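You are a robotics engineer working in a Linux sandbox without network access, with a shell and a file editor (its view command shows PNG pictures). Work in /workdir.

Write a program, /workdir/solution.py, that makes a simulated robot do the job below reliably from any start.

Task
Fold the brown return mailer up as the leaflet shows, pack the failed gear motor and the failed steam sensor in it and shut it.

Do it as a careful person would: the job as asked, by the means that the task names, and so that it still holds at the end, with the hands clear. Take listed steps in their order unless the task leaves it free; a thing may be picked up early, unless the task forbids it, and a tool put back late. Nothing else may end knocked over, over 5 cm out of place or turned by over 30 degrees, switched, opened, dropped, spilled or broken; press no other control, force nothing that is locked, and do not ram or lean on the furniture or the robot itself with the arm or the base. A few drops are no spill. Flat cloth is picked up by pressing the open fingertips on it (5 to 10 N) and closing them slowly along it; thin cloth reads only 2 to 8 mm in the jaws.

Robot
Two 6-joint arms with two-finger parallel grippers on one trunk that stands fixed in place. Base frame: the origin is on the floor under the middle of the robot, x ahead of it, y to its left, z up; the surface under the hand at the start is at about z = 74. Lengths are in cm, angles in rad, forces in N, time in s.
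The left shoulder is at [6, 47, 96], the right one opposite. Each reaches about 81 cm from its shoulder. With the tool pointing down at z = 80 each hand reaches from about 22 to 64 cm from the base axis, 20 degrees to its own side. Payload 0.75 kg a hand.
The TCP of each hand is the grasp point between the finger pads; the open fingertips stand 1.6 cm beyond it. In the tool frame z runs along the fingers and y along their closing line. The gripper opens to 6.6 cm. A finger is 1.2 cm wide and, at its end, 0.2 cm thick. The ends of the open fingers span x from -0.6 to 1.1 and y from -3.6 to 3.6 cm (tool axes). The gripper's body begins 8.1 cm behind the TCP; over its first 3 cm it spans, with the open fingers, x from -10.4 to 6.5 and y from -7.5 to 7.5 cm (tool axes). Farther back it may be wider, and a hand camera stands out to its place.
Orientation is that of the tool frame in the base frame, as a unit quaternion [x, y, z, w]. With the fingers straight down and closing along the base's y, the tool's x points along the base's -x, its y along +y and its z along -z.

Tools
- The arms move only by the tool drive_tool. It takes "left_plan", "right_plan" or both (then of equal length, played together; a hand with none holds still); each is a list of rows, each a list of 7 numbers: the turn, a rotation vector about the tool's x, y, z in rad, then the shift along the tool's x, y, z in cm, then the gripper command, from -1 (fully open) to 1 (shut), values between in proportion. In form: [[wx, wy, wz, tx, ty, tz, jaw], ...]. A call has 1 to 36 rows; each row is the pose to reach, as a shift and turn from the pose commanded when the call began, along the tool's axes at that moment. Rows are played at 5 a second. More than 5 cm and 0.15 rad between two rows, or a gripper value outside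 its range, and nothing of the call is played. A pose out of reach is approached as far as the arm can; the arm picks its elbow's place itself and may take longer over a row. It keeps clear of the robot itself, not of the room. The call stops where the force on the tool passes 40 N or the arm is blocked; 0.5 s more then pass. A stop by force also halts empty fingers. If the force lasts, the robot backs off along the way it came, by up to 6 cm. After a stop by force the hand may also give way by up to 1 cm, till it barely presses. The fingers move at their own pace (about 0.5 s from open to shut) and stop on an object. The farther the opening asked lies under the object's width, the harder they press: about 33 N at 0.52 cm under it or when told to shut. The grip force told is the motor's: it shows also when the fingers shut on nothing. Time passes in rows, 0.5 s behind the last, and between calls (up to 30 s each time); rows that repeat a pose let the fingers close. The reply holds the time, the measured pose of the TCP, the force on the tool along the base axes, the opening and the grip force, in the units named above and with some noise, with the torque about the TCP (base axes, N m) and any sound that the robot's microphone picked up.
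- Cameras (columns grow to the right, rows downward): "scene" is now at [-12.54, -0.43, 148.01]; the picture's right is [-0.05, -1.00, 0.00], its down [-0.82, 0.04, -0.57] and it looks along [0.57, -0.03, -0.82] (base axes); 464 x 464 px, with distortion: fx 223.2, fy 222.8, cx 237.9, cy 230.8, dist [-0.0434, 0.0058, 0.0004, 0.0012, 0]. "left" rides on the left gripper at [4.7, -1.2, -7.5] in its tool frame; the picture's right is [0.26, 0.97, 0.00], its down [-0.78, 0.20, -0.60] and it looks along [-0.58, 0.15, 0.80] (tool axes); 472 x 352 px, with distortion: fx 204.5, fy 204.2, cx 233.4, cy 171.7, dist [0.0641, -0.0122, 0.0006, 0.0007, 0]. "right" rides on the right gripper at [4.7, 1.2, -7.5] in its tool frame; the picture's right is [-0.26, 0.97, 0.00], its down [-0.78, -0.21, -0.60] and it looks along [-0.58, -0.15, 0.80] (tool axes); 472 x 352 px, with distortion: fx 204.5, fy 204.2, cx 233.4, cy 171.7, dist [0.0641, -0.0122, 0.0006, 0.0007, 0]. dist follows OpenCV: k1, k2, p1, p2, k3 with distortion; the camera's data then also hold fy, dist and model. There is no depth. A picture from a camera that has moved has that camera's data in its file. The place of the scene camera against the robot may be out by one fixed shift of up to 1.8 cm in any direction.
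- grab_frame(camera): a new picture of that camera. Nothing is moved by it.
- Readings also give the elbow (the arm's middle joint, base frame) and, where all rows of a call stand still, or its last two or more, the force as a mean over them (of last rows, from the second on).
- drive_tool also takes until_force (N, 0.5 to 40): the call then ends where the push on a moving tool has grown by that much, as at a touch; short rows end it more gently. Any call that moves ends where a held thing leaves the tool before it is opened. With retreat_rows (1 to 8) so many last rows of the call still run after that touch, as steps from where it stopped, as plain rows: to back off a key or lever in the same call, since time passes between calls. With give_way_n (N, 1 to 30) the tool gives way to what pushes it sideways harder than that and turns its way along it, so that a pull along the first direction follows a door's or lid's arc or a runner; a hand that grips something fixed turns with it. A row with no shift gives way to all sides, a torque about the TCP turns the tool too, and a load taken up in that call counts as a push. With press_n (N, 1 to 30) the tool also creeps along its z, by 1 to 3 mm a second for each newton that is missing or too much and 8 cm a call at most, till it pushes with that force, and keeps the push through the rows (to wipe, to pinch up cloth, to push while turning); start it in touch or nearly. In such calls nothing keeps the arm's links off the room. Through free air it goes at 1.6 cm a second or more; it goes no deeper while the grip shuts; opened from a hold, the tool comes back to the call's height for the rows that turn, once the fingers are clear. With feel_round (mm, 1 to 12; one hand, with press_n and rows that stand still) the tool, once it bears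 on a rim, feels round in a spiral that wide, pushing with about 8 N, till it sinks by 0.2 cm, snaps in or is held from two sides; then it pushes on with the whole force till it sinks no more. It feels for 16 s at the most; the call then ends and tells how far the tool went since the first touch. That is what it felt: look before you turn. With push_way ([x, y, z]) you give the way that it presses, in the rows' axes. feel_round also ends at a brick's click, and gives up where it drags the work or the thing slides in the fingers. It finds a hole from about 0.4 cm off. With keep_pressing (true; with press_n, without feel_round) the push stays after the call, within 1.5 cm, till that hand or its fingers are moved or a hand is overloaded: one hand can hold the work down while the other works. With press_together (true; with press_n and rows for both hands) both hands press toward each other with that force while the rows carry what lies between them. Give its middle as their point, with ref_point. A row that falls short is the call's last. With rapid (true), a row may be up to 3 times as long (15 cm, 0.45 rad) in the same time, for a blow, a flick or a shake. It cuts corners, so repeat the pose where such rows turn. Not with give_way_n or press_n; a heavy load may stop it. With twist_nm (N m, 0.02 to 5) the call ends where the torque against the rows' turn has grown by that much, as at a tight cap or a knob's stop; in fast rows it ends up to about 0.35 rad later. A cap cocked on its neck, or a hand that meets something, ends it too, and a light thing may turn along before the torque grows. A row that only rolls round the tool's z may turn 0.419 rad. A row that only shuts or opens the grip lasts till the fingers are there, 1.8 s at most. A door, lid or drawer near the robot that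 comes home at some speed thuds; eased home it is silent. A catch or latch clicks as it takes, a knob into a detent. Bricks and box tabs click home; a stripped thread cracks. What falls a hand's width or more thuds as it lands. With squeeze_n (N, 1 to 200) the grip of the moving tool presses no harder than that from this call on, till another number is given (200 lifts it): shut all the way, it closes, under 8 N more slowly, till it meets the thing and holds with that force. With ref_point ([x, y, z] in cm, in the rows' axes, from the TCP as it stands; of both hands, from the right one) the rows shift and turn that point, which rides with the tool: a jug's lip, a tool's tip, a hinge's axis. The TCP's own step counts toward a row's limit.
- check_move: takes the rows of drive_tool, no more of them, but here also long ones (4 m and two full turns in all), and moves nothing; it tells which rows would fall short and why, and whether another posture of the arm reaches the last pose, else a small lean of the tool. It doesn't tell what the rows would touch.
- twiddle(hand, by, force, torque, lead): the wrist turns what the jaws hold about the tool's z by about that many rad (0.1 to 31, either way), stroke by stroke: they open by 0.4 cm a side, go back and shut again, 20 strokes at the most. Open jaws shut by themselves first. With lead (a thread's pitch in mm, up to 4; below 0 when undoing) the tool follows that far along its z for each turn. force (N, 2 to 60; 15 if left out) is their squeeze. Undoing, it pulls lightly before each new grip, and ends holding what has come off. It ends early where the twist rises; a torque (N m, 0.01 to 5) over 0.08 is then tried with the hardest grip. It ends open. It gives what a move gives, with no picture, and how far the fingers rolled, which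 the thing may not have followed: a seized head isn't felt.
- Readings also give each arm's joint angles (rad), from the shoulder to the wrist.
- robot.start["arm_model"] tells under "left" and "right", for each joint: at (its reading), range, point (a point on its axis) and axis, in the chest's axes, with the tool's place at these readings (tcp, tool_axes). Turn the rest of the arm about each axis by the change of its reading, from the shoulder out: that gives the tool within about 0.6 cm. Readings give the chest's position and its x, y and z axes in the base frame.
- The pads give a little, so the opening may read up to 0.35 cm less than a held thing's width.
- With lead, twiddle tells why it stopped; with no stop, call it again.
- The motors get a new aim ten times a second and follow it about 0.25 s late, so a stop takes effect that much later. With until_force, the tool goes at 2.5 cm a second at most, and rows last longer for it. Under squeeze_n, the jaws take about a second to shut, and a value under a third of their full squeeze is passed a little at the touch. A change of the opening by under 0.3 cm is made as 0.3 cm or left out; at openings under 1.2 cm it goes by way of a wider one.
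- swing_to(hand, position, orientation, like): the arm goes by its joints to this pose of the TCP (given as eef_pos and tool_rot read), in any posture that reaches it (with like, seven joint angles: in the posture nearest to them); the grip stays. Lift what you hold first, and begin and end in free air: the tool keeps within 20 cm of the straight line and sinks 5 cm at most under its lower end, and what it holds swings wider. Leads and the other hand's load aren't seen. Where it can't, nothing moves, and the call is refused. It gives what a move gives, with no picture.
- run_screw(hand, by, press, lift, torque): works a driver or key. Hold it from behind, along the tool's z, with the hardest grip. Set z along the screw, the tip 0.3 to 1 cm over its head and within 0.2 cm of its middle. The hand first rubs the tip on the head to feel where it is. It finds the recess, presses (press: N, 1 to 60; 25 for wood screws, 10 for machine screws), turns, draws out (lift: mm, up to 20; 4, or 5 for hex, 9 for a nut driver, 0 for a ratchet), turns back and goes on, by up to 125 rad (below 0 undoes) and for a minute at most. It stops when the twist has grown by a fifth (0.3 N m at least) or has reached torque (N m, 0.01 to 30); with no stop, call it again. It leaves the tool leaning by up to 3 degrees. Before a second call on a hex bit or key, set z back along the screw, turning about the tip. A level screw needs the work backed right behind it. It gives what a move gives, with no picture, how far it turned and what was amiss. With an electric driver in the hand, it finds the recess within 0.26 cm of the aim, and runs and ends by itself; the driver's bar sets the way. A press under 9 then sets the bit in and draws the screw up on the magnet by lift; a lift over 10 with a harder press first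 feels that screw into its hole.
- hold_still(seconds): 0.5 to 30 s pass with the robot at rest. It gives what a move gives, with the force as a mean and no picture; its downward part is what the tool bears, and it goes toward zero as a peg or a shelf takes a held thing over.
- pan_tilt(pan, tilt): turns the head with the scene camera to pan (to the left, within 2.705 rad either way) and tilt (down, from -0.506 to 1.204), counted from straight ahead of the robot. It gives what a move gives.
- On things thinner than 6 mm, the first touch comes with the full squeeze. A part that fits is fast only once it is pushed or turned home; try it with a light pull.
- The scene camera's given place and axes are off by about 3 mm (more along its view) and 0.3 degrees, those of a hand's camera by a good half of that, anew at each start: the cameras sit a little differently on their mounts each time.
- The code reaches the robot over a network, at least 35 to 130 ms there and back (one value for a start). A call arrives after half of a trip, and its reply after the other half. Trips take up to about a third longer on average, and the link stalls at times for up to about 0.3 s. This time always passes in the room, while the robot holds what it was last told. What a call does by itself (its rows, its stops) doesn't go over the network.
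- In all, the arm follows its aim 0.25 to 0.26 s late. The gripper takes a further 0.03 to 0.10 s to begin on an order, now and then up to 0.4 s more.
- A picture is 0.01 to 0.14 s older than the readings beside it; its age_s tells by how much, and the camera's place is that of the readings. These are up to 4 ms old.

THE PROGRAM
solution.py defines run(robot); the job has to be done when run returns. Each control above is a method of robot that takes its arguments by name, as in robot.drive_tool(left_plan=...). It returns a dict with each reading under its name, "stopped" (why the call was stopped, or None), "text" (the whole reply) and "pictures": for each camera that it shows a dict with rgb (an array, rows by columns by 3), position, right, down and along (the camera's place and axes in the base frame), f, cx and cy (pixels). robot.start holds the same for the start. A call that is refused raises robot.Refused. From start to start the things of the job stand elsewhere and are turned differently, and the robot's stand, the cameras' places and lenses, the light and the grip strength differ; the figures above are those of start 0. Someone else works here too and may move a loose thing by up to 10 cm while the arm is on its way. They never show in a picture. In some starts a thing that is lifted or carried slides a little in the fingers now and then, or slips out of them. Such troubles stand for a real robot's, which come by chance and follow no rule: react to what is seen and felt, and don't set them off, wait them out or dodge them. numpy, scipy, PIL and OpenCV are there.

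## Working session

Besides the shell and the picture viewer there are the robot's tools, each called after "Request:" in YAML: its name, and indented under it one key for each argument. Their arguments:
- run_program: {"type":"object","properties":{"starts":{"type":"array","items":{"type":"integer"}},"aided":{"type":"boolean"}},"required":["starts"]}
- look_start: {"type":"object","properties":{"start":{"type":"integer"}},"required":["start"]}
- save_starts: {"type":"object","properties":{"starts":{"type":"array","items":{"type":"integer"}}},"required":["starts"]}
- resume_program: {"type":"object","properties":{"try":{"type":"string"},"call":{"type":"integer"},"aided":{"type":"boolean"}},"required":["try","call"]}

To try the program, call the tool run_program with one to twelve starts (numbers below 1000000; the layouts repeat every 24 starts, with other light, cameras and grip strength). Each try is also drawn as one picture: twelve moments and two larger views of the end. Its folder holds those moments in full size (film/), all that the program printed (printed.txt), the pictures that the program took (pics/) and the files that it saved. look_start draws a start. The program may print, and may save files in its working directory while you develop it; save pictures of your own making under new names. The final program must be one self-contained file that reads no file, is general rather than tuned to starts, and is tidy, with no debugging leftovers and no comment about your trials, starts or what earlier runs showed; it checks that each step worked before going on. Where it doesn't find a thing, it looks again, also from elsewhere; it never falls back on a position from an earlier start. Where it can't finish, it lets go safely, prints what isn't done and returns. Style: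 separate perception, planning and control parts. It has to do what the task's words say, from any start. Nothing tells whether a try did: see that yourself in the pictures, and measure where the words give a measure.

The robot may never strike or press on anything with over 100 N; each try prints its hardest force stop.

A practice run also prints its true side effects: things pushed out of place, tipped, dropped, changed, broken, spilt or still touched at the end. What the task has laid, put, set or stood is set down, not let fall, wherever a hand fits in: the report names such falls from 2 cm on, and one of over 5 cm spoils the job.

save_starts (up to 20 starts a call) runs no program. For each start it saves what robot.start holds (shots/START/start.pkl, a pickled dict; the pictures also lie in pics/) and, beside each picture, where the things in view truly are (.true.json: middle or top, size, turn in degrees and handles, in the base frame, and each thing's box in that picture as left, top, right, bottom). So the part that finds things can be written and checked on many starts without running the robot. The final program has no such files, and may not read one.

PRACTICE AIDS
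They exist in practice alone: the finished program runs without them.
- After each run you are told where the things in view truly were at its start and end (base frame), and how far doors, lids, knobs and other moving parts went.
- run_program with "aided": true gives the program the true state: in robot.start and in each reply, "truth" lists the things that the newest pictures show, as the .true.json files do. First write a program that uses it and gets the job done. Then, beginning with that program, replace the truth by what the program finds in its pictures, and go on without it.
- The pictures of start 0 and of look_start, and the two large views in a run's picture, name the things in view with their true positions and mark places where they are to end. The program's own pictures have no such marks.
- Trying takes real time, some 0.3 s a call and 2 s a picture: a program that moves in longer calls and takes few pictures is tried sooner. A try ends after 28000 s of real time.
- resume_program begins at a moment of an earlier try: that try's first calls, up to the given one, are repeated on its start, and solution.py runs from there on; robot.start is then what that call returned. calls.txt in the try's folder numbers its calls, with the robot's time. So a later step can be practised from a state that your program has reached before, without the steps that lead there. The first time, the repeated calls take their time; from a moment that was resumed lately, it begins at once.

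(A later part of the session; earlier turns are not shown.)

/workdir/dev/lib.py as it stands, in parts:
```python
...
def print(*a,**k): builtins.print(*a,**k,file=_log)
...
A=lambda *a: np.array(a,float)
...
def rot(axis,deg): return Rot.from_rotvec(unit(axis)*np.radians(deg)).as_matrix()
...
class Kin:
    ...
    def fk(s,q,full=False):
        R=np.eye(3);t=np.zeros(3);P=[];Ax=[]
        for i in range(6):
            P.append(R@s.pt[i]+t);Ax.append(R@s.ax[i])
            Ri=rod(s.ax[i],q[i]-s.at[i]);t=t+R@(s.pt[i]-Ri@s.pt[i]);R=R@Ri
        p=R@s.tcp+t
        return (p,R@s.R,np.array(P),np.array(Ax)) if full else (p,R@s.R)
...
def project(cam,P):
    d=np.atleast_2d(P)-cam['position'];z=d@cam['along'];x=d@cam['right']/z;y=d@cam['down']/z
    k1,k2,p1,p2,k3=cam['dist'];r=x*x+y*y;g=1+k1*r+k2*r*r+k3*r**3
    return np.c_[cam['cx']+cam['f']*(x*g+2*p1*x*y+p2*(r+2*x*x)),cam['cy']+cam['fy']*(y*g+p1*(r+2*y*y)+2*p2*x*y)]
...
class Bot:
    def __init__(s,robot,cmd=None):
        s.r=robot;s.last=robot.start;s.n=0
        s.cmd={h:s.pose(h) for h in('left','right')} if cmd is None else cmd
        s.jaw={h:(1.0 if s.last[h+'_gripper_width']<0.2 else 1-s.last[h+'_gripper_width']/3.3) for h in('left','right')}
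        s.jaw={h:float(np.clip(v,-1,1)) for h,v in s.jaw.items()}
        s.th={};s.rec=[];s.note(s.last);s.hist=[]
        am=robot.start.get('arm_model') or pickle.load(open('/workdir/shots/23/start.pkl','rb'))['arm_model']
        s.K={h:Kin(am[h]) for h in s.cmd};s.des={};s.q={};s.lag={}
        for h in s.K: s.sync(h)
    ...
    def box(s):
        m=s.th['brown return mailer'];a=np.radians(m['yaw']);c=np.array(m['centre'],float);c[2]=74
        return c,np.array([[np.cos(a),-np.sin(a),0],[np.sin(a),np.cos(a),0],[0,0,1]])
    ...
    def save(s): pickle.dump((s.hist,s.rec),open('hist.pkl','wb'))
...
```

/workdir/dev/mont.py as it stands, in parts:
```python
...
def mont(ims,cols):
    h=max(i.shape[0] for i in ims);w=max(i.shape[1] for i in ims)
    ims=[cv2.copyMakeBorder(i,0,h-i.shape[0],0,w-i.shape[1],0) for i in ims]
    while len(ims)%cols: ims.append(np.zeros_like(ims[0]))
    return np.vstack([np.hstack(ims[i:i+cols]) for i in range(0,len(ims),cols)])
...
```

View /workdir/tmp/a.png

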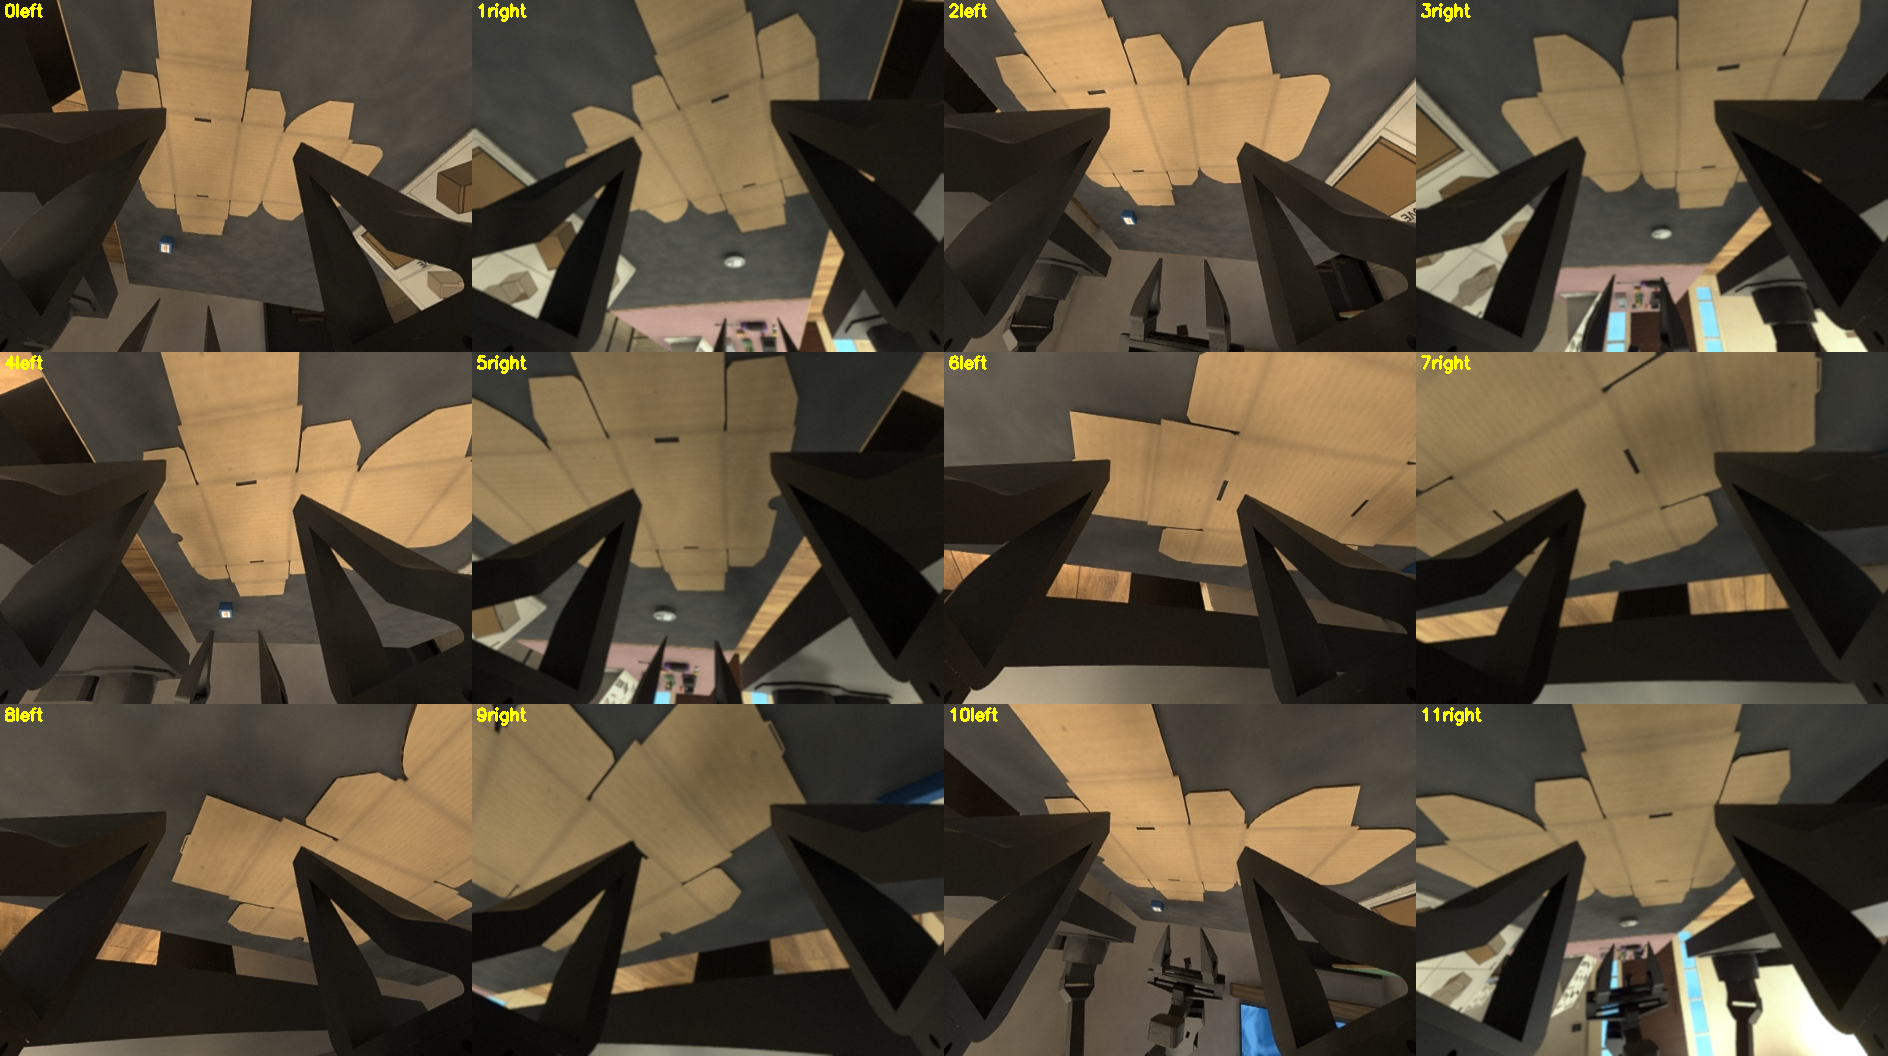

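View /workdir/start0/pics/000_scene.png

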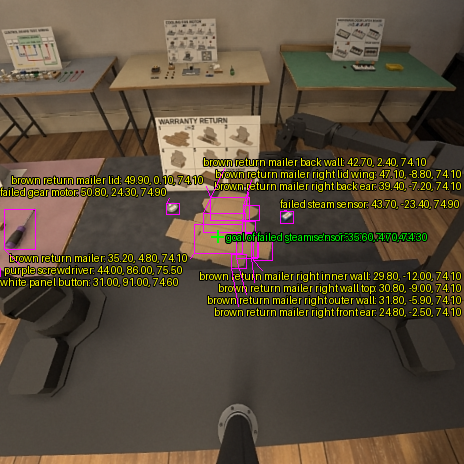

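```bash
cd /workdir/dev; cat > rect.py <<'E'
from lib import *
import json
from mont import mont
def rect(c,box,s=20,X=(-23,23),Y=(-13,27),z=0.3):
    x,y,yaw=box;R=rot([0,0,1],yaw)
    gx,gy=np.meshgrid(np.arange(X[0],X[1],1/s),np.arange(Y[1],Y[0],-1/s))
    P=np.c_[gx.ravel(),gy.ravel(),np.full(gx.size,z)]@R.T+[x,y,74]
    u=project(c,P);d=P-c['position'];zz=d@c['along'];bad=zz<0.45*np.linalg.norm(d,axis=1);u[bad]=-10
    return cv2.remap(c['rgb'][:,:,::-1],u[:,0].reshape(gx.shape).astype('f'),u[:,1].reshape(gx.shape).astype('f'),cv2.INTER_CUBIC)
if __name__=='__main__':
    S,st=pickle.load(open('/workdir/runs/028_start23/views.pkl','rb'))
    ims=[]
    for i in (0,1,2,3,12,13):
        h,c,r=S[i];c={k:np.array(v) if k!='rgb' else v for k,v in c.items()}
        im=rect(c,(35.1,-1.9,-82),s=14)
        ims.append(im)
    cv2.imwrite('/workdir/tmp/a.png',mont(ims,3))
    print(S[0][1].keys(),S[0][2])
E
python rect.py; cat /workdir/shots/23/pics/*scene*.true.json | python -c "
import json,sys
for t in json.load(sys.stdin)['things']: print(t)"
```

```text
dict_keys(['position', 'right', 'down', 'along', 'f', 'cx', 'cy', 'fy', 'dist', 'model', 'age_s', 'rgb']) {'left_eef_pos': [36.98, 14.17, 91.41], 'left_tool_rot': [0.704, 0.709, -0.031, 0.027], 'left_force': [0.0, -0.8, 3.6], 'left_mean force': [0.6, -0.53, 2.94], 'left_wrist_torque': [0.18, 0.07, -0.01], 'left_gripper_width': 6.59, 'left_grip_force': 0.0, 'left_joint angles': [0.787, 0.354, 0.0, 1.581, 0.066, 1.15, -0.805], 'left_elbow': [17.32, 35.71, 122.12]}
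{'name': 'brown return mailer', 'centre': [35.1, -1.9, 74.1], 'size': [16.6, 9.8, 0.3], 'yaw': -82.0, 'tilt': 0, 'foot_top_z': [74.0, 74.3], 'box': [223, 159, 272, 187]}
{'name': 'failed gear motor', 'centre': [39.5, 29.3, 74.9], 'size': [4.9, 4.9, 1.9], 'yaw': -104.0, 'tilt': 0, 'foot_top_z': [74.0, 75.9], 'box': [154, 153, 169, 166]}
{'name': 'brown return mailer inside', 'top': [35.5, -1.9, 74.3], 'size': [12.2, 7.1], 'yaw': -82.0}
{'name': 'failed steam sensor', 'centre': [30.6, -28.9, 74.9], 'size': [5.4, 2.8, 1.8], 'yaw': -89.0, 'tilt': 0, 'foot_top_z': [74.0, 75.8], 'box': [316, 180, 333, 190]}
{'name': 'brown return mailer right inner wall', 'centre': [37.6, -19.4, 74.1], 'handles': [[37.9, -21.4, 74.1]], 'moves': 'turns', 'axis': [-0.99, -0.14, 0.0], 'pivot': [37.2, -16.6, 74.1], 'now': -0.0, 'shut_open': [90.0, 0.0], 'box': [285, 158, 306, 181]}
{'name': 'brown return mailer right wall top', 'centre': [37.2, -16.2, 74.1], 'moves': 'turns', 'axis': [-0.99, -0.14, 0.0], 'pivot': [37.1, -15.9, 74.1], 'now': -0.0, 'shut_open': [90.0, 0.0], 'box': [284, 158, 290, 181]}
{'name': 'brown return mailer right outer wall', 'centre': [36.7, -13.0, 74.1], 'moves': 'turns', 'axis': [-0.99, -0.14, 0.0], 'pivot': [36.3, -10.2, 74.1], 'now': -0.0, 'shut_open': [90.0, 0.0], 'box': [268, 158, 289, 182]}
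{'name': 'brown return mailer right front ear', 'centre': [29.0, -13.0, 74.1], 'handles': [[29.6, -14.5, 74.1]], 'moves': 'turns', 'axis': [-0.99, -0.14, 0.0], 'pivot': [28.4, -10.9, 74.1], 'now': -0.0, 'shut_open': [90.0, 0.0], 'box': [271, 182, 286, 197]}
{'name': 'brown return mailer right back ear', 'centre': [44.1, -10.8, 74.1], 'handles': [[44.0, -12.4, 74.1]], 'moves': 'turns', 'axis': [-0.99, -0.14, 0.0], 'pivot': [44.0, -8.7, 74.1], 'now': 0.0, 'shut_open': [90.0, 0.0], 'box': [265, 147, 279, 159]}
{'name': 'brown return mailer left inner wall', 'centre': [32.6, 15.5, 74.1], 'handles': [[32.3, 17.6, 74.1]], 'moves': 'turns', 'axis': [0.99, 0.14, 0.0], 'pivot': [33.0, 12.8, 74.1], 'now': -0.0, 'shut_open': [90.0, 0.0], 'box': [189, 166, 207, 189]}
{'name': 'brown return mailer left wall top', 'centre': [33.0, 12.4, 74.1], 'moves': 'turns', 'axis': [0.99, 0.14, 0.0], 'pivot': [33.1, 12.1, 74.1], 'now': -0.0, 'shut_open': [90.0, 0.0], 'box': [205, 166, 208, 188]}
{'name': 'brown return mailer left outer wall', 'centre': [33.5, 9.2, 74.1], 'moves': 'turns', 'axis': [0.99, 0.14, 0.0], 'pivot': [33.9, 6.3, 74.1], 'now': -0.0, 'shut_open': [90.0, 0.0], 'box': [206, 164, 224, 189]}
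{'name': 'brown return mailer left front ear', 'centre': [26.1, 7.0, 74.1], 'handles': [[26.2, 8.6, 74.1]], 'moves': 'turns', 'axis': [0.99, 0.14, 0.0], 'pivot': [26.2, 4.9, 74.1], 'now': -0.0, 'shut_open': [90.0, 0.0], 'box': [213, 188, 227, 201]}
{'name': 'brown return mailer left back ear', 'centre': [41.2, 9.2, 74.1], 'handles': [[40.6, 10.7, 74.1]], 'moves': 'turns', 'axis': [0.99, 0.14, 0.0], 'pivot': [41.8, 7.1, 74.1], 'now': 0.0, 'shut_open': [90.0, 0.0], 'box': [210, 151, 224, 164]}
{'name': 'brown return mailer right lid wing', 'centre': [51.7, -8.9, 74.1], 'handles': [[52.9, -10.8, 74.1]], 'moves': 'turns', 'axis': [-0.99, -0.14, 0.0], 'pivot': [51.3, -6.9, 74.1], 'now': 0.0, 'shut_open': [90.0, 0.0], 'box': [259, 129, 274, 147]}
{'name': 'brown return mailer front wall', 'centre': [27.4, -3.0, 74.1], 'moves': 'turns', 'axis': [-0.14, 0.99, 0.0], 'pivot': [30.3, -2.6, 74.1], 'now': 0.0, 'shut_open': [90.0, 0.0], 'box': [225, 182, 274, 201]}
```

View /workdir/tmp/a.png

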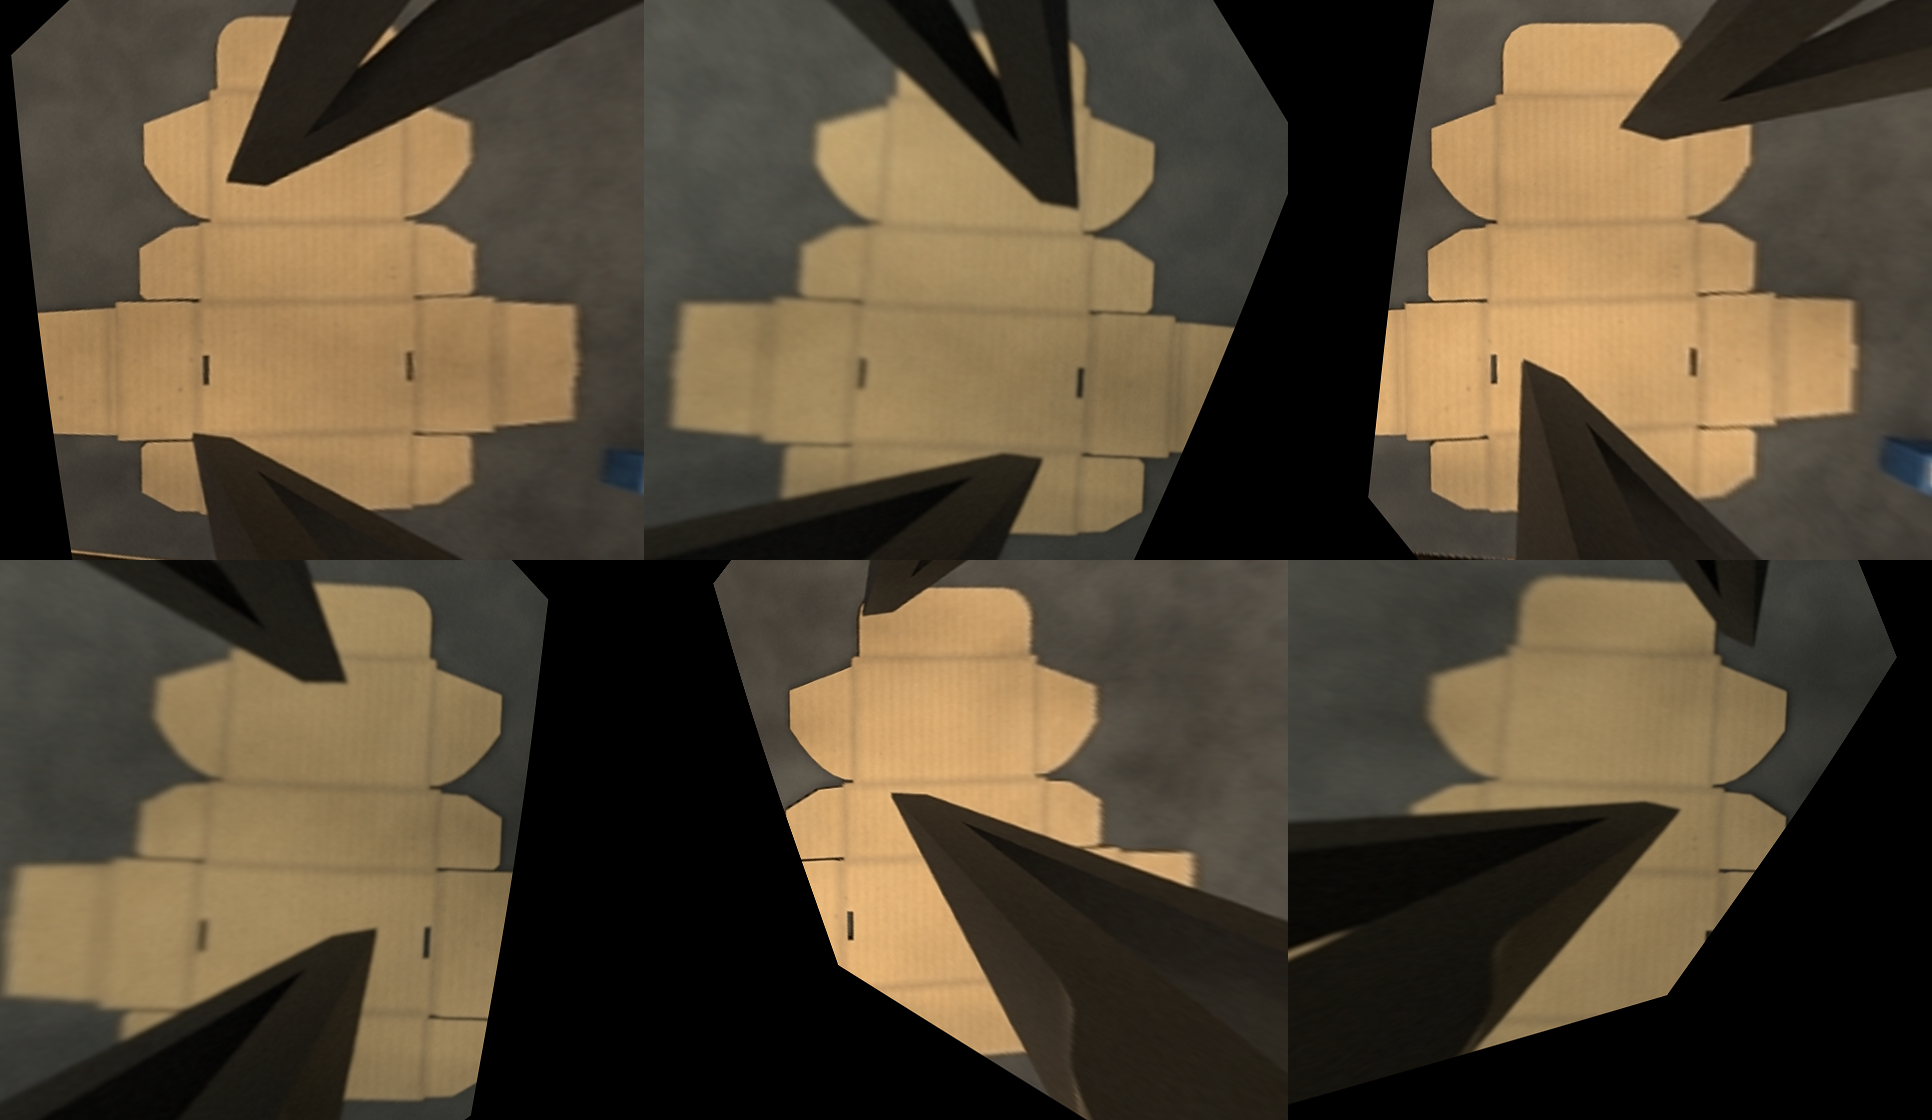

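```bash
cd /workdir/dev; cat > fit0.py <<'E'
from lib import *
from rect import rect
from mont import mont
from scipy.ndimage import map_coordinates
half=[(0,-10.7),(7.9,-10.7),(7.9,-10.4),(9.7,-10.4),(12.1,-9.2),(12.1,-5.1),None,(12.3,-4.9),(14.1,-4.9),(14.1,-4.45),(20.3,-4.45),(20.3,4.45),(14.1,4.45),(14.1,4.9),(12.3,4.9),None,(12.1,5.1),(12.1,9.2),(9.7,10.4),(8.5,10.4),None,(8.2,11.2),(9.7,12.4),(11.7,15.4),(11.7,17.9),(7.2,19.5),None,(6.5,20.5),(6.5,23.5),(6,24.8),(4.7,25.3),(0,25.3)]
def samples(half,d=0.5):
    P=[];N=[]
    for a,b in zip(half,half[1:]):
        if a is None or b is None: continue
        a,b=np.array(a),np.array(b);L=np.linalg.norm(b-a);t=(b-a)/L
        if L<0.9: continue
        for s in np.linspace(0.3,L-0.3,max(1,int(L/d))):
            p=a+t*s;n=np.array([t[1],-t[0]])
            for m in(1,-1):P.append([m*p[0],p[1],0.3]);N.append([m*n[0],n[1],0])
    return np.array(P),np.array(N)
def moved(c,x):
    R=Rot.from_rotvec(x[3:]).as_matrix()
    return dict(c,position=c['position']+x[:3],**{k:R@c[k] for k in('right','down','along')})
def align(c,P,N,sched=(16,12,8,6,4,3,3)):
    im=c['rgb'].astype('f');g=cv2.GaussianBlur(im[:,:,0]-0.3*im[:,:,2],(0,0),0.8);x=np.zeros(6);H,W=g.shape
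    for r in sched:
        cc=moved(c,x);d=P-cc['position'];ok=d@cc['along']>0.5*np.linalg.norm(d,axis=1)
        u=project(cc,P);T=np.cross(N,[0,0,1]);t=project(cc,P+0.05*T)-u;n=np.c_[t[:,1],-t[:,0]];n/=np.linalg.norm(n,axis=1)[:,None];n*=np.sign(((project(cc,P+0.05*N)-u)*n).sum(1))[:,None]
        ok&=(u[:,0]>4)&(u[:,0]<W-5)&(u[:,1]>4)&(u[:,1]<H-5)
        s=np.arange(-r-3,r+3.01,0.5);q=u[:,None]+n[:,None]*s[None,:,None];v=map_coordinates(g,[q[...,1],q[...,0]],order=1,mode='nearest')
        gr=v[:,4:-8]-v[:,8:-4];k=gr.argmax(1);i=np.arange(len(k));kk=np.clip(k,1,gr.shape[1]-2)
        a,b,cx=gr[i,kk-1],gr[i,kk],gr[i,kk+1];off=s[6:-6][kk]+0.5*np.clip(0.5*(a-cx)/np.minimum(a-2*b+cx,-1e-6),-1,1)
        ok&=(b>20)&(v[i,kk+12]>32)&(v[i,kk]>90)
        J=np.stack([((project(moved(c,x+e*1e-3),P)-u)*n).sum(1)/1e-3 for e in np.eye(6)],1)[ok];o=off[ok];dx=np.zeros(6);Pr=np.diag(1/A(1,1,1,.06,.06,.06)**2)
        for sc in (r,r/2,r/4,max(r/6,0.7)):
            w=1/(1+((o-J@dx)/sc)**2)**2*0.3;dx=np.linalg.solve(J.T@(J*w[:,None])+Pr,J.T@(w*o)-Pr@x)
        x=x+dx
    res=o-J@dx;cov=np.linalg.inv(J.T@(J*w[:,None])+Pr)
    return x,(np.abs(res)<1.2).sum(),ok.sum(),cov
if __name__=='__main__':
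    P0,N0=samples(half);out={};M=[]
    for st,box in((23,(35.1,-1.9,-82)),(1,(35.2,-6.2,-109)),(2,(39.8,-1.9,-121))):
        S,s0=pickle.load(open(f'/workdir/runs/028_start{st}/views.pkl','rb'));R=rot([0,0,1],box[2]);P=P0@R.T+[box[0],box[1],74];N=N0@R.T
        for i,(h,c,r) in enumerate(S):
            c={k:np.array(v) if k!='rgb' else v for k,v in c.items()}
            x,n,m,cov=align(c,P,N);cc=moved(c,x)
            tip=np.array(r[h+'_eef_pos'])+Rot.from_quat(r[h+'_tool_rot']).apply([0,0,1.6]);dt=x[:3]+np.cross(x[3:],tip-c['position'])
            out[st,i]=(h,x,n,m,cov)
            if st==23 or i<2:print(st,i,h[0],'dtip',dt,'drot',np.degrees(x[3:]).round(1),n,m,np.sqrt(np.diag(cov))[:3])
            if n>0.8*m and n>60:
                im=rect(cc,box,s=40).astype('f');v=im[:,:,2]-0.3*im[:,:,0];ref=np.percentile(v[v>90],50);w=np.where(cv2.erode((im.max(2)>45).astype('u1'),np.ones((15,15),'u1'))>0,1,np.nan);M.append((v/ref*w).astype('f2'))
    pickle.dump(out,open('/workdir/tmp/fits.pkl','wb'))
    m=np.nanmedian(np.array(M),0).astype('f');m=np.nan_to_num(m);m=(m+m[:,::-1])/2;im=cv2.cvtColor(np.clip(m*200,0,255).astype('u1'),cv2.COLOR_GRAY2BGR);np.save('/workdir/tmp/mosaic.npy',m)
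    im=im[:,900:].copy()
    for X in range(0,23):
        for Y in range(-12,27): cv2.circle(im,(20+X*40,(27-Y)*40),1,(0,0,255),-1)
        cv2.putText(im,str(X),(12+X*40,14),0,0.45,(0,255,255),1)
    for Y in range(-12,27):cv2.putText(im,str(Y),(890,(27-Y)*40+4),0,0.45,(0,255,255),1)
    cv2.imwrite('/workdir/tmp/a.png',im);print(len(M))
E
python fit0.py 2>&1 | grep -v Warn
```

```text
23 0 l dtip [ 0.15 -0.54  0.46] drot [-0.8  1.4 -1. ] 149 201 [0.2  0.11 0.14]
23 1 r dtip [-0.32  1.24 -0.01] drot [-1.2 -2.4  2.2] 132 182 [0.23 0.13 0.14]
23 2 l dtip [ 0.39 -0.52  0.36] drot [-1.4  1.1 -1.3] 147 197 [0.15 0.08 0.11]
23 3 r dtip [-0.23  0.91 -0.1 ] drot [-1.3 -2.   2.4] 126 157 [0.19 0.14 0.08]
23 4 l dtip [ 0.24 -0.42  0.5 ] drot [-0.7  1.2 -0.7] 121 167 [0.14 0.07 0.12]
23 5 r dtip [-0.34  1.22  0.08] drot [-1.  -2.1  2.8] 99 118 [0.17 0.13 0.16]
23 6 l dtip [ 0.04 -0.49  0.63] drot [-0.2  0.4 -1.3] 62 89 [0.19 0.12 0.18]
23 7 r dtip [-0.23  0.12 -0.55] drot [-0.   0.3  2. ] 45 51 [0.55 0.39 0.45]
23 8 l dtip [ 0.16 -0.26  0.49] drot [-0.9  0.1 -0.8] 94 124 [0.13 0.07 0.1 ]
23 9 r dtip [-0.53  0.88 -0.34] drot [-0.7 -0.7  3. ] 71 83 [0.13 0.11 0.15]
23 10 l dtip [ 0.57 -0.42  0.58] drot [-1.4 -0.  -0.4] 166 198 [0.11 0.06 0.08]
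23 11 r dtip [-0.39  0.81 -0.03] drot [-1.4 -1.9  2.8] 134 163 [0.15 0.06 0.1 ]
23 12 l dtip [ 0.36 -0.46  0.43] drot [-1.6  0.7 -1.2] 103 122 [0.11 0.09 0.18]
23 13 r dtip [-0.21  1.02 -0.09] drot [-2.1 -2.1  1.7] 73 82 [0.18 0.16 0.35]
23 14 l dtip [ 0.45 -0.21  0.8 ] drot [-0.5 -0.5  0.2] 155 175 [0.13 0.11 0.17]
23 15 r dtip [-0.52  0.86  0.1 ] drot [-2.1 -2.3  2. ] 148 169 [0.17 0.13 0.18]
23 16 l dtip [0.58 0.08 0.67] drot [-0.7 -1.   0.5] 111 136 [0.11 0.1  0.26]
23 17 r dtip [-0.4   0.39 -0.35] drot [-1.5 -2.   2.7] 95 131 [0.09 0.1  0.19]
23 18 l dtip [ 0.57 -0.14  0.96] drot [-0.2 -0.4  0.9] 128 160 [0.1  0.09 0.22]
23 19 r dtip [-0.32  0.74 -0.4 ] drot [-1.8 -2.2  2.4] 107 141 [0.09 0.11 0.17]
23 20 l dtip [0.9  0.18 0.43] drot [ 0.2 -1.   1. ] 140 163 [0.07 0.07 0.21]
23 21 r dtip [-0.76  0.96 -0.05] drot [-1.8 -1.4  2.6] 134 150 [0.21 0.12 0.13]
23 22 l dtip [ 0.78 -0.35  0.66] drot [-2.  -0.8 -0. ] 131 148 [0.1  0.07 0.1 ]
23 23 r dtip [-0.68  0.57 -0.33] drot [-1.3 -2.2  2.1] 112 123 [0.19 0.14 0.12]
23 24 l dtip [ 0.46 -0.51  0.48] drot [-1.5  0.8 -0.9] 154 189 [0.12 0.06 0.09]
23 25 r dtip [-0.33  0.82 -0.07] drot [-1.2 -2.1  2.6] 129 158 [0.13 0.1  0.08]
23 26 l dtip [ 0.05 -0.6   0.62] drot [-0.2  1.6 -0. ] 99 129 [0.13 0.17 0.13]
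23 27 r dtip [ 0.09  0.96 -0.03] drot [-0.8 -2.1  2.1] 86 124 [0.15 0.35 0.23]
23 28 l dtip [-0.14 -0.49  0.76] drot [-0.6  1.8 -0.3] 82 98 [0.15 0.21 0.19]
23 29 r dtip [0.34 1.02 0.17] drot [-1.2 -1.6  2.6] 74 100 [0.18 0.25 0.17]
23 30 l dtip [ 0.06 -0.5   0.18] drot [-1.   0.1 -1.5] 66 101 [0.28 0.26 0.36]
23 31 r dtip [ 0.19  1.08 -0.47] drot [-1.5 -3.   2.1] 73 85 [0.21 0.31 0.35]
1 0 l dtip [-0.34 -0.7   0.69] drot [-3.4  0.5  1.8] 165 194 [0.17 0.13 0.28]
1 1 r dtip [ 0.67  0.63 -1.99] drot [-1.7 -1.5  4.3] 60 95 [0.58 0.34 0.24]
2 0 l dtip [-0.1  -0.47  0.09] drot [-1.6  0.   3.2] 161 190 [0.2  0.2  0.24]
2 1 r dtip [ 0.06  1.22 -0.02] drot [ 2.  -0.   0.7] 133 182 [0.18 0.14 0.11]
48
```

View /workdir/tmp/a.png

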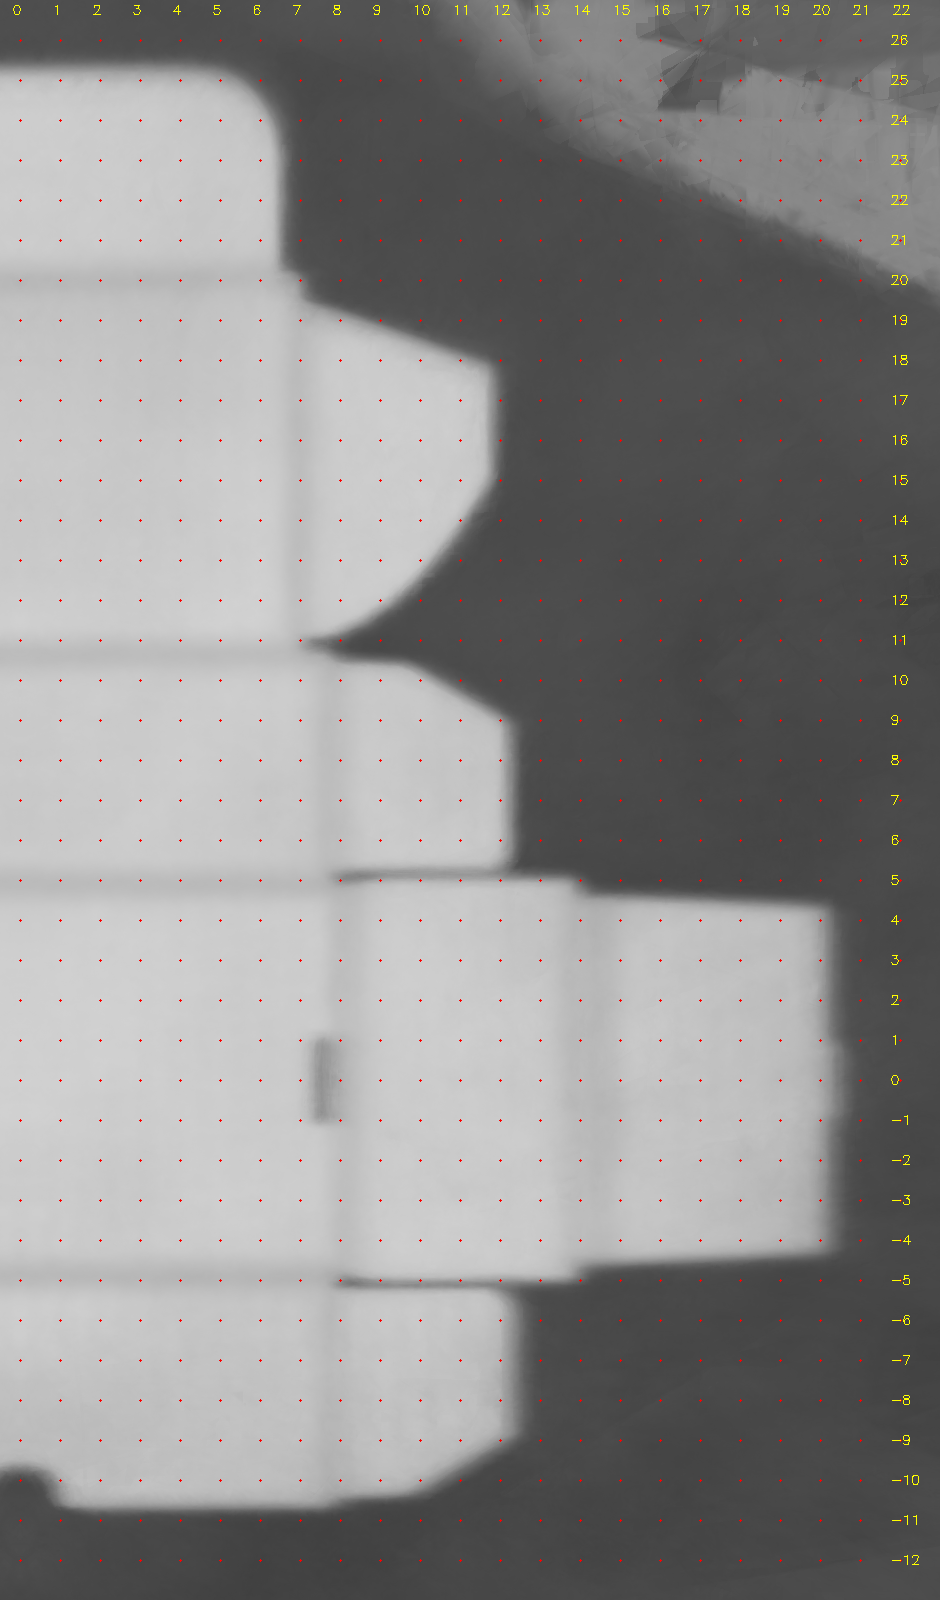

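```bash
cd /workdir/dev; python - <<'E'
import json,glob
for n in range(24):
    for f in glob.glob(f'/workdir/shots/{n}/pics/*scene*.true.json'):
        T=json.load(open(f))['things']
        print(n,[(t['name'][-6:],t['size'],t['centre'],t['yaw']) for t in T if t['name'] in('brown return mailer','failed gear motor','failed steam sensor')])
E
cat > fit1.py <<'E'
from lib import *
from fit0 import samples,moved
from scipy.ndimage import map_coordinates
half=[(1.1,-10.7),(8,-10.65),(10,-10.3),(12.4,-8.9),(12.4,-5.4),None,(12.5,-5),(14.05,-5),None,(14.1,-4.65),(20.35,-4.35),(20.35,-1),None,(20.35,1),(20.35,4.35),(14.1,4.65),None,(14.05,5),(12.5,5),None,(12.4,5.4),(12.4,8.9),(10,10.3),(8.5,10.45),None,(8.3,11.25),(9.2,11.8),(10,12.5),(11,13.7),(11.85,15),(11.85,17.9),(7.2,19.5),None,(6.6,20.5),(6.6,23.4),(6.2,24.5),(5,25.3),None,(5,25.35),(0,25.35)]
P0,N0=samples(half)
def edges(cc,g,P,N,r):
    H,W=g.shape;d=P-cc['position'];ok=d@cc['along']>0.5*np.linalg.norm(d,axis=1)
    u=project(cc,P);T=np.cross(N,[0,0,1]);t=project(cc,P+0.05*T)-u;n=np.c_[t[:,1],-t[:,0]];n/=np.linalg.norm(n,axis=1)[:,None];n*=np.sign(((project(cc,P+0.05*N)-u)*n).sum(1))[:,None]
    ok&=(u[:,0]>4)&(u[:,0]<W-5)&(u[:,1]>4)&(u[:,1]<H-5)
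    s=np.arange(-r-3,r+3.01,0.5);q=u[:,None]+n[:,None]*s[None,:,None];v=map_coordinates(g,[q[...,1],q[...,0]],order=1,mode='nearest')
    gr=v[:,4:-8]-v[:,8:-4];k=gr.argmax(1);i=np.arange(len(k));kk=np.clip(k,1,gr.shape[1]-2)
    a,b,cx=gr[i,kk-1],gr[i,kk],gr[i,kk+1];off=s[6:-6][kk]+0.5*np.clip(0.5*(a-cx)/np.minimum(a-2*b+cx,-1e-6),-1,1)
    ok&=(b>15)&(v[i,kk+12]>28)&(v[i,kk]>70)
    return ok,u,n,off
def campose(K,c,q,dq,m):
    p0,R0=K.fk(q);p1,R1=K.fk(q+dq);D=R1@R0.T;pos=p1+D@(c['position']-p0)+R1@m[:3];D=R1@Rot.from_rotvec(m[3:]).as_matrix()@R0.T
    return dict(c,position=pos,**{k:D@c[k] for k in('right','down','along')})
def grav(K,q):
    p,R,P,Ax=K.fk(q,True)
    M=[(1.5,(P[1]+P[2])/2),(1.2,(P[2]+P[4])/2),(0.4,P[4]),(0.9,p-13*R[:,2])];first=[1,2,3,5]
    t=np.zeros(6)
    for (m,c),f in zip(M,first):
        for j in range(f+1):t[j]+=Ax[j]@np.cross((c-P[j])/100,[0,0,-9.81*m])
    return t
if __name__=='__main__':
    B={23:(35.1,-1.9,-82),1:(35.2,-6.2,-109),2:(39.8,-1.9,-121)};ALL={}
    for st in B:
        S,s0=pickle.load(open(f'/workdir/runs/028_start{st}/views.pkl','rb'));K={h:Kin(s0['arm_model'][h]) for h in('left','right')};V=[]
        for h,c,r in S:
            c={k:np.array(v) if k!='rgb' else v for k,v in c.items()};im=c['rgb'].astype('f');V.append((h,c,np.array(r[h+'_joint angles'])[Kin.J],cv2.GaussianBlur(im[:,:,0]-0.3*im[:,:,2],(0,0),0.8)))
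        sig=np.r_[[0.05,0.05,0.006],np.tile(np.r_[[0.03]*6,[0.15]*3,[0.003]*3],2)];x=np.zeros(27)
        def cam(x,v):
            o=3 if v[0]=='left' else 15;return campose(K[v[0]],v[1],v[2],x[o:o+6],x[o+6:o+12])
        def pts(x):
            R=rot([0,0,1],B[st][2]+np.degrees(x[2]));return P0@R.T+[B[st][0]+x[0],B[st][1]+x[1],74],N0@R.T
        for r in(24,20,16,12,8,6,5,4):
            P,N=pts(x);Js=[];os=[];ids=[]
            for i,v in enumerate(V):
                ok,u,n,off=edges(cam(x,v),v[3],P,N,r);J=np.zeros((ok.sum(),27));o=3 if v[0]=='left' else 15
                if not ok.any():continue
                for j in [0,1,2,*range(o,o+12)]:
                    y=x.copy();y[j]+=1e-4;J[:,j]=((project(cam(y,v),pts(y)[0][ok])-u[ok])*n[ok]).sum(1)/1e-4
                Js.append(J);os.append(off[ok]);ids+=[i]*ok.sum()
            J=np.vstack(Js);o=np.concatenate(os);dx=np.zeros(27);Pr=np.diag(1/sig**2)
            for sc in(r,r/2,r/3):
                w=0.05/(1+((o-J@dx)/sc)**2)**2;dx=np.linalg.solve(J.T@(J*w[:,None])+Pr,J.T@(w*o)-Pr@x)
            x+=dx
        res=o-J@dx;ids=np.array(ids)
        print(st,x[:3],'L',np.degrees(x[3:9]),x[9:12],'R',np.degrees(x[15:21]),x[21:24]);print('  med res',np.array([np.median(np.abs(res[ids==i])) for i in range(32)]))
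        # per view residual pose
        P,N=pts(x);out=[]
        for i,v in enumerate(V):
            c=cam(x,v);y=np.zeros(6)
            for r in(6,4,3,3):
                cc=moved(c,y);ok,u,n,off=edges(cc,v[3],P,N,r);J=np.stack([((project(moved(c,y+e*1e-3),P)-u)*n).sum(1)/1e-3 for e in np.eye(6)],1)[ok];o=off[ok];dx=np.zeros(6);Pr=np.diag(1/A(.5,.5,.5,.03,.03,.03)**2)
                for sc in(r,r/2,0.8):
                    w=1/(1+((o-J@dx)/sc)**2)**2;dx=np.linalg.solve(J.T@(J*w[:,None])+Pr,J.T@(w*o)-Pr@y)
                y+=dx
            tip=K[v[0]].fk(v[2]);tip=tip[0]+1.6*tip[1][:,2];dt=y[:3]+np.cross(y[3:],tip-c['position'])
            out.append(np.r_[dt,np.degrees(y[3:]),np.median(np.abs(o-J@dx))])
            ALL[st,i]=(v[0],v[1],v[2],moved(c,y),J.T@(J*w[:,None]),K[v[0]])
        out=np.array(out);print('  per-view rms L',np.sqrt((out[::2]**2).mean(0)),'R',np.sqrt((out[1::2]**2).mean(0)))
    pickle.dump(ALL,open('/workdir/tmp/all.pkl','wb'))
E
time python fit1.py
```

```text
0 [('mailer', [16.6, 9.8, 0.3], [35.2, 4.8, 74.1], -108.0), (' motor', [4.9, 4.9, 1.9], [50.8, 24.3, 74.9], -47.0), ('sensor', [5.4, 2.8, 1.8], [43.7, -23.4, 74.9], -54.0)]
1 [('mailer', [16.6, 9.8, 0.3], [35.2, -6.2, 74.1], -109.0), (' motor', [4.9, 4.9, 1.9], [36.1, 24.7, 74.9], -3.0), ('sensor', [5.4, 2.8, 1.8], [37.8, -33.8, 74.9], 15.0)]
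2 [('mailer', [16.6, 9.8, 0.3], [39.8, -1.9, 74.1], -121.0), (' motor', [4.9, 4.9, 1.9], [48.8, 31.7, 74.9], 27.0), ('sensor', [5.4, 2.8, 1.8], [36.8, -23.9, 74.9], -167.0)]
3 [('mailer', [16.6, 9.8, 0.3], [37.6, 1.9, 74.1], -122.0), (' motor', [4.9, 4.9, 1.9], [36.0, 37.5, 74.9], 150.0), ('sensor', [5.4, 2.8, 1.8], [46.6, -24.3, 74.9], 0.0)]
4 [('mailer', [16.6, 9.8, 0.3], [35.3, -12.4, 74.1], -109.0), (' motor', [4.9, 4.9, 1.9], [52.3, 30.8, 74.9], 99.0), ('sensor', [5.4, 2.8, 1.8], [49.6, -34.3, 74.9], -114.0)]
5 [('mailer', [16.6, 9.8, 0.3], [39.4, -3.0, 74.1], -120.0), (' motor', [4.9, 4.9, 1.9], [36.5, 29.2, 74.9], 106.0), ('sensor', [5.4, 2.8, 1.8], [39.0, -26.2, 74.9], 38.0)]
6 [('mailer', [16.6, 9.8, 0.3], [35.3, 1.1, 74.1], -74.0), (' motor', [4.9, 4.9, 1.9], [51.0, 27.5, 74.9], 116.0), ('sensor', [5.4, 2.8, 1.8], [44.0, -25.7, 74.9], -152.0)]
7 [('mailer', [16.6, 9.8, 0.3], [36.1, -1.0, 74.1], -122.0), (' motor', [4.9, 4.9, 1.9], [38.6, 28.4, 74.9], -137.0), ('sensor', [5.4, 2.8, 1.8], [52.6, -24.5, 74.9], 63.0)]
8 [('mailer', [16.6, 9.8, 0.3], [38.1, -0.3, 74.1], -117.0), (' motor', [4.9, 4.9, 1.9], [45.2, 25.7, 74.9], -54.0), ('sensor', [5.4, 2.8, 1.8], [30.3, -29.9, 74.9], -142.0)]
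9 [('mailer', [16.6, 9.8, 0.3], [35.2, -12.4, 74.1], -105.0), (' motor', [4.9, 4.9, 1.9], [34.2, 28.9, 74.9], 94.0), ('sensor', [5.4, 2.8, 1.8], [41.9, -31.8, 74.9], 62.0)]
10 [('mailer', [16.6, 9.8, 0.3], [37.6, -3.4, 74.1], -117.0), (' motor', [4.9, 4.9, 1.9], [35.4, 32.6, 74.9], 79.0), ('sensor', [5.4, 2.8, 1.8], [33.8, -35.2, 74.9], 80.0)]
11 [('mailer', [16.6, 9.8, 0.3], [34.9, -4.1, 74.1], -118.0), (' motor', [4.9, 4.9, 1.9], [35.2, 28.3, 74.9], 176.0), ('sensor', [5.4, 2.8, 1.8], [38.8, -34.0, 74.9], -171.0)]
12 [('mailer', [16.6, 9.8, 0.3], [35.2, -0.9, 74.1], -121.0), (' motor', [4.9, 4.9, 1.9], [46.3, 26.9, 74.9], 51.0), ('sensor', [5.4, 2.8, 1.8], [51.3, -25.1, 74.9], 54.0)]
13 [('mailer', [16.6, 9.8, 0.3], [35.2, 7.8, 74.1], -61.0), (' motor', [4.9, 4.9, 1.9], [39.9, 37.0, 74.9], -169.0), ('sensor', [5.4, 2.8, 1.8], [54.2, -21.8, 74.9], 145.0)]
14 [('mailer', [16.6, 9.8, 0.3], [35.9, -1.8, 74.1], -69.0), (' motor', [4.9, 4.9, 1.9], [41.9, 29.2, 74.9], -141.0), ('sensor', [5.4, 2.8, 1.8], [39.4, -28.2, 74.9], -93.0)]
15 [('mailer', [16.6, 9.8, 0.3], [38.3, 6.3, 74.1], -104.0), (' motor', [4.9, 4.9, 1.9], [44.4, 28.9, 74.9], -18.0), ('sensor', [5.4, 2.8, 1.8], [32.5, -26.4, 74.9], -128.0)]
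16 [('mailer', [16.6, 9.8, 0.3], [33.5, 4.6, 74.1], -59.0), (' motor', [4.9, 4.9, 1.9], [45.1, 32.5, 74.9], -66.0), ('sensor', [5.4, 2.8, 1.8], [54.2, -23.0, 74.9], -141.0)]
17 [('mailer', [16.6, 9.8, 0.3], [33.5, 5.2, 74.1], -128.0), (' motor', [4.9, 4.9, 1.9], [42.6, 32.7, 74.9], 84.0), ('sensor', [5.4, 2.8, 1.8], [39.1, -26.2, 74.9], -169.0)]
18 [('mailer', [16.6, 9.8, 0.3], [38.1, -5.7, 74.1], -52.0), (' motor', [4.9, 4.9, 1.9], [40.2, 32.2, 74.9], 74.0), ('sensor', [5.4, 2.8, 1.8], [48.3, -32.3, 74.9], 42.0)]
19 [('mailer', [16.6, 9.8, 0.3], [36.6, -2.9, 74.1], -54.0), (' motor', [4.9, 4.9, 1.9], [39.3, 31.7, 74.9], -25.0), ('sensor', [5.4, 2.8, 1.8], [49.4, -33.2, 74.9], -49.0)]
20 [('mailer', [16.6, 9.8, 0.3], [34.2, -13.4, 74.1], -75.0), (' motor', [4.9, 4.9, 1.9], [38.8, 24.7, 74.9], -35.0), ('sensor', [5.4, 2.8, 1.8], [57.9, -24.9, 74.9], -13.0)]
21 [('mailer', [16.6, 9.8, 0.3], [36.6, -8.6, 74.1], -86.0), (' motor', [4.9, 4.9, 1.9], [44.3, 33.8, 74.9], 89.0), ('sensor', [5.4, 2.8, 1.8], [56.5, -33.4, 74.9], -172.0)]
22 [('mailer', [16.6, 9.8, 0.3], [38.2, -2.6, 74.1], -120.0), (' motor', [4.9, 4.9, 1.9], [40.6, 31.2, 74.9], -72.0), ('sensor', [5.4, 2.8, 1.8], [44.1, -28.6, 74.9], 93.0)]
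23 [('mailer', [16.6, 9.8, 0.3], [35.1, -1.9, 74.1], -82.0), (' motor', [4.9, 4.9, 1.9], [39.5, 29.3, 74.9], -104.0), ('sensor', [5.4, 2.8, 1.8], [30.6, -28.9, 74.9], -89.0)]
23 [ 0.04 -0.01  0.01] L [-0.5  -0.29  0.04  1.84  0.1  -1.76] [ 0.01  0.03 -0.06] R [ 1.09  0.21 -0.31 -1.91 -0.75 -1.2 ] [-0.33  0.09  0.04]
  med res [0.18 0.43 0.38 0.33 0.28 0.33 0.15 0.29 0.21 0.3  0.14 0.26 0.46 0.45 0.28 0.44 0.3  0.47 0.36 0.45 0.19 0.37 0.15 0.29 0.17 0.36 0.33 0.41 0.23 0.46 0.29 0.4 ]
  per-view rms L [0.06 0.05 0.07 0.21 0.18 0.16 0.19] R [0.07 0.09 0.04 0.28 0.21 0.22 0.18]
1 [ 0.05 -0.05 -0.01] L [-0.7  -0.81  0.77  3.23 -1.68 -0.79] [-0.04 -0.03 -0.22] R [ 2.14  0.83 -0.8  -6.04 -0.01 -0.97] [-0.14  0.07 -0.06]
  med res [0.24 0.43 0.26 0.49 0.43 0.52 0.3  0.59 0.23 0.94 0.25 0.4  0.53 0.56 0.46 0.4  0.33 0.97 0.26 0.71 0.17 0.54 0.35 0.39 0.26 0.46 0.29 0.6  0.4  0.87 0.66 0.61]
  per-view rms L [0.07 0.05 0.05 0.19 0.2  0.1  0.16] R [0.19 0.18 0.1  0.42 0.39 0.41 0.21]
2 [ 0.09 -0.01 -0.  ] L [ 0.11 -0.25  0.11  1.   -0.7   2.58] [ 0.02  0.13 -0.05] R [-0.01  0.09  0.27  1.48 -1.79 -1.15] [-0.2   0.16  0.01]
  med res [0.28 0.27 0.33 0.39 0.75 0.54 0.53 0.28 0.49 0.25 0.27 0.42 0.46 0.54 0.21 0.49 0.47 0.45 0.33 0.42 0.37 0.39 0.24 0.28 0.34 0.31 0.41 0.4  0.47 0.41 0.58 0.59]
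  per-view rms L [0.06 0.07 0.07 0.18 0.16 0.13 0.18] R [0.13 0.14 0.08 0.23 0.27 0.21 0.22]
real	0m4.749s
user	0m7.137s
sys	0m0.188s
```

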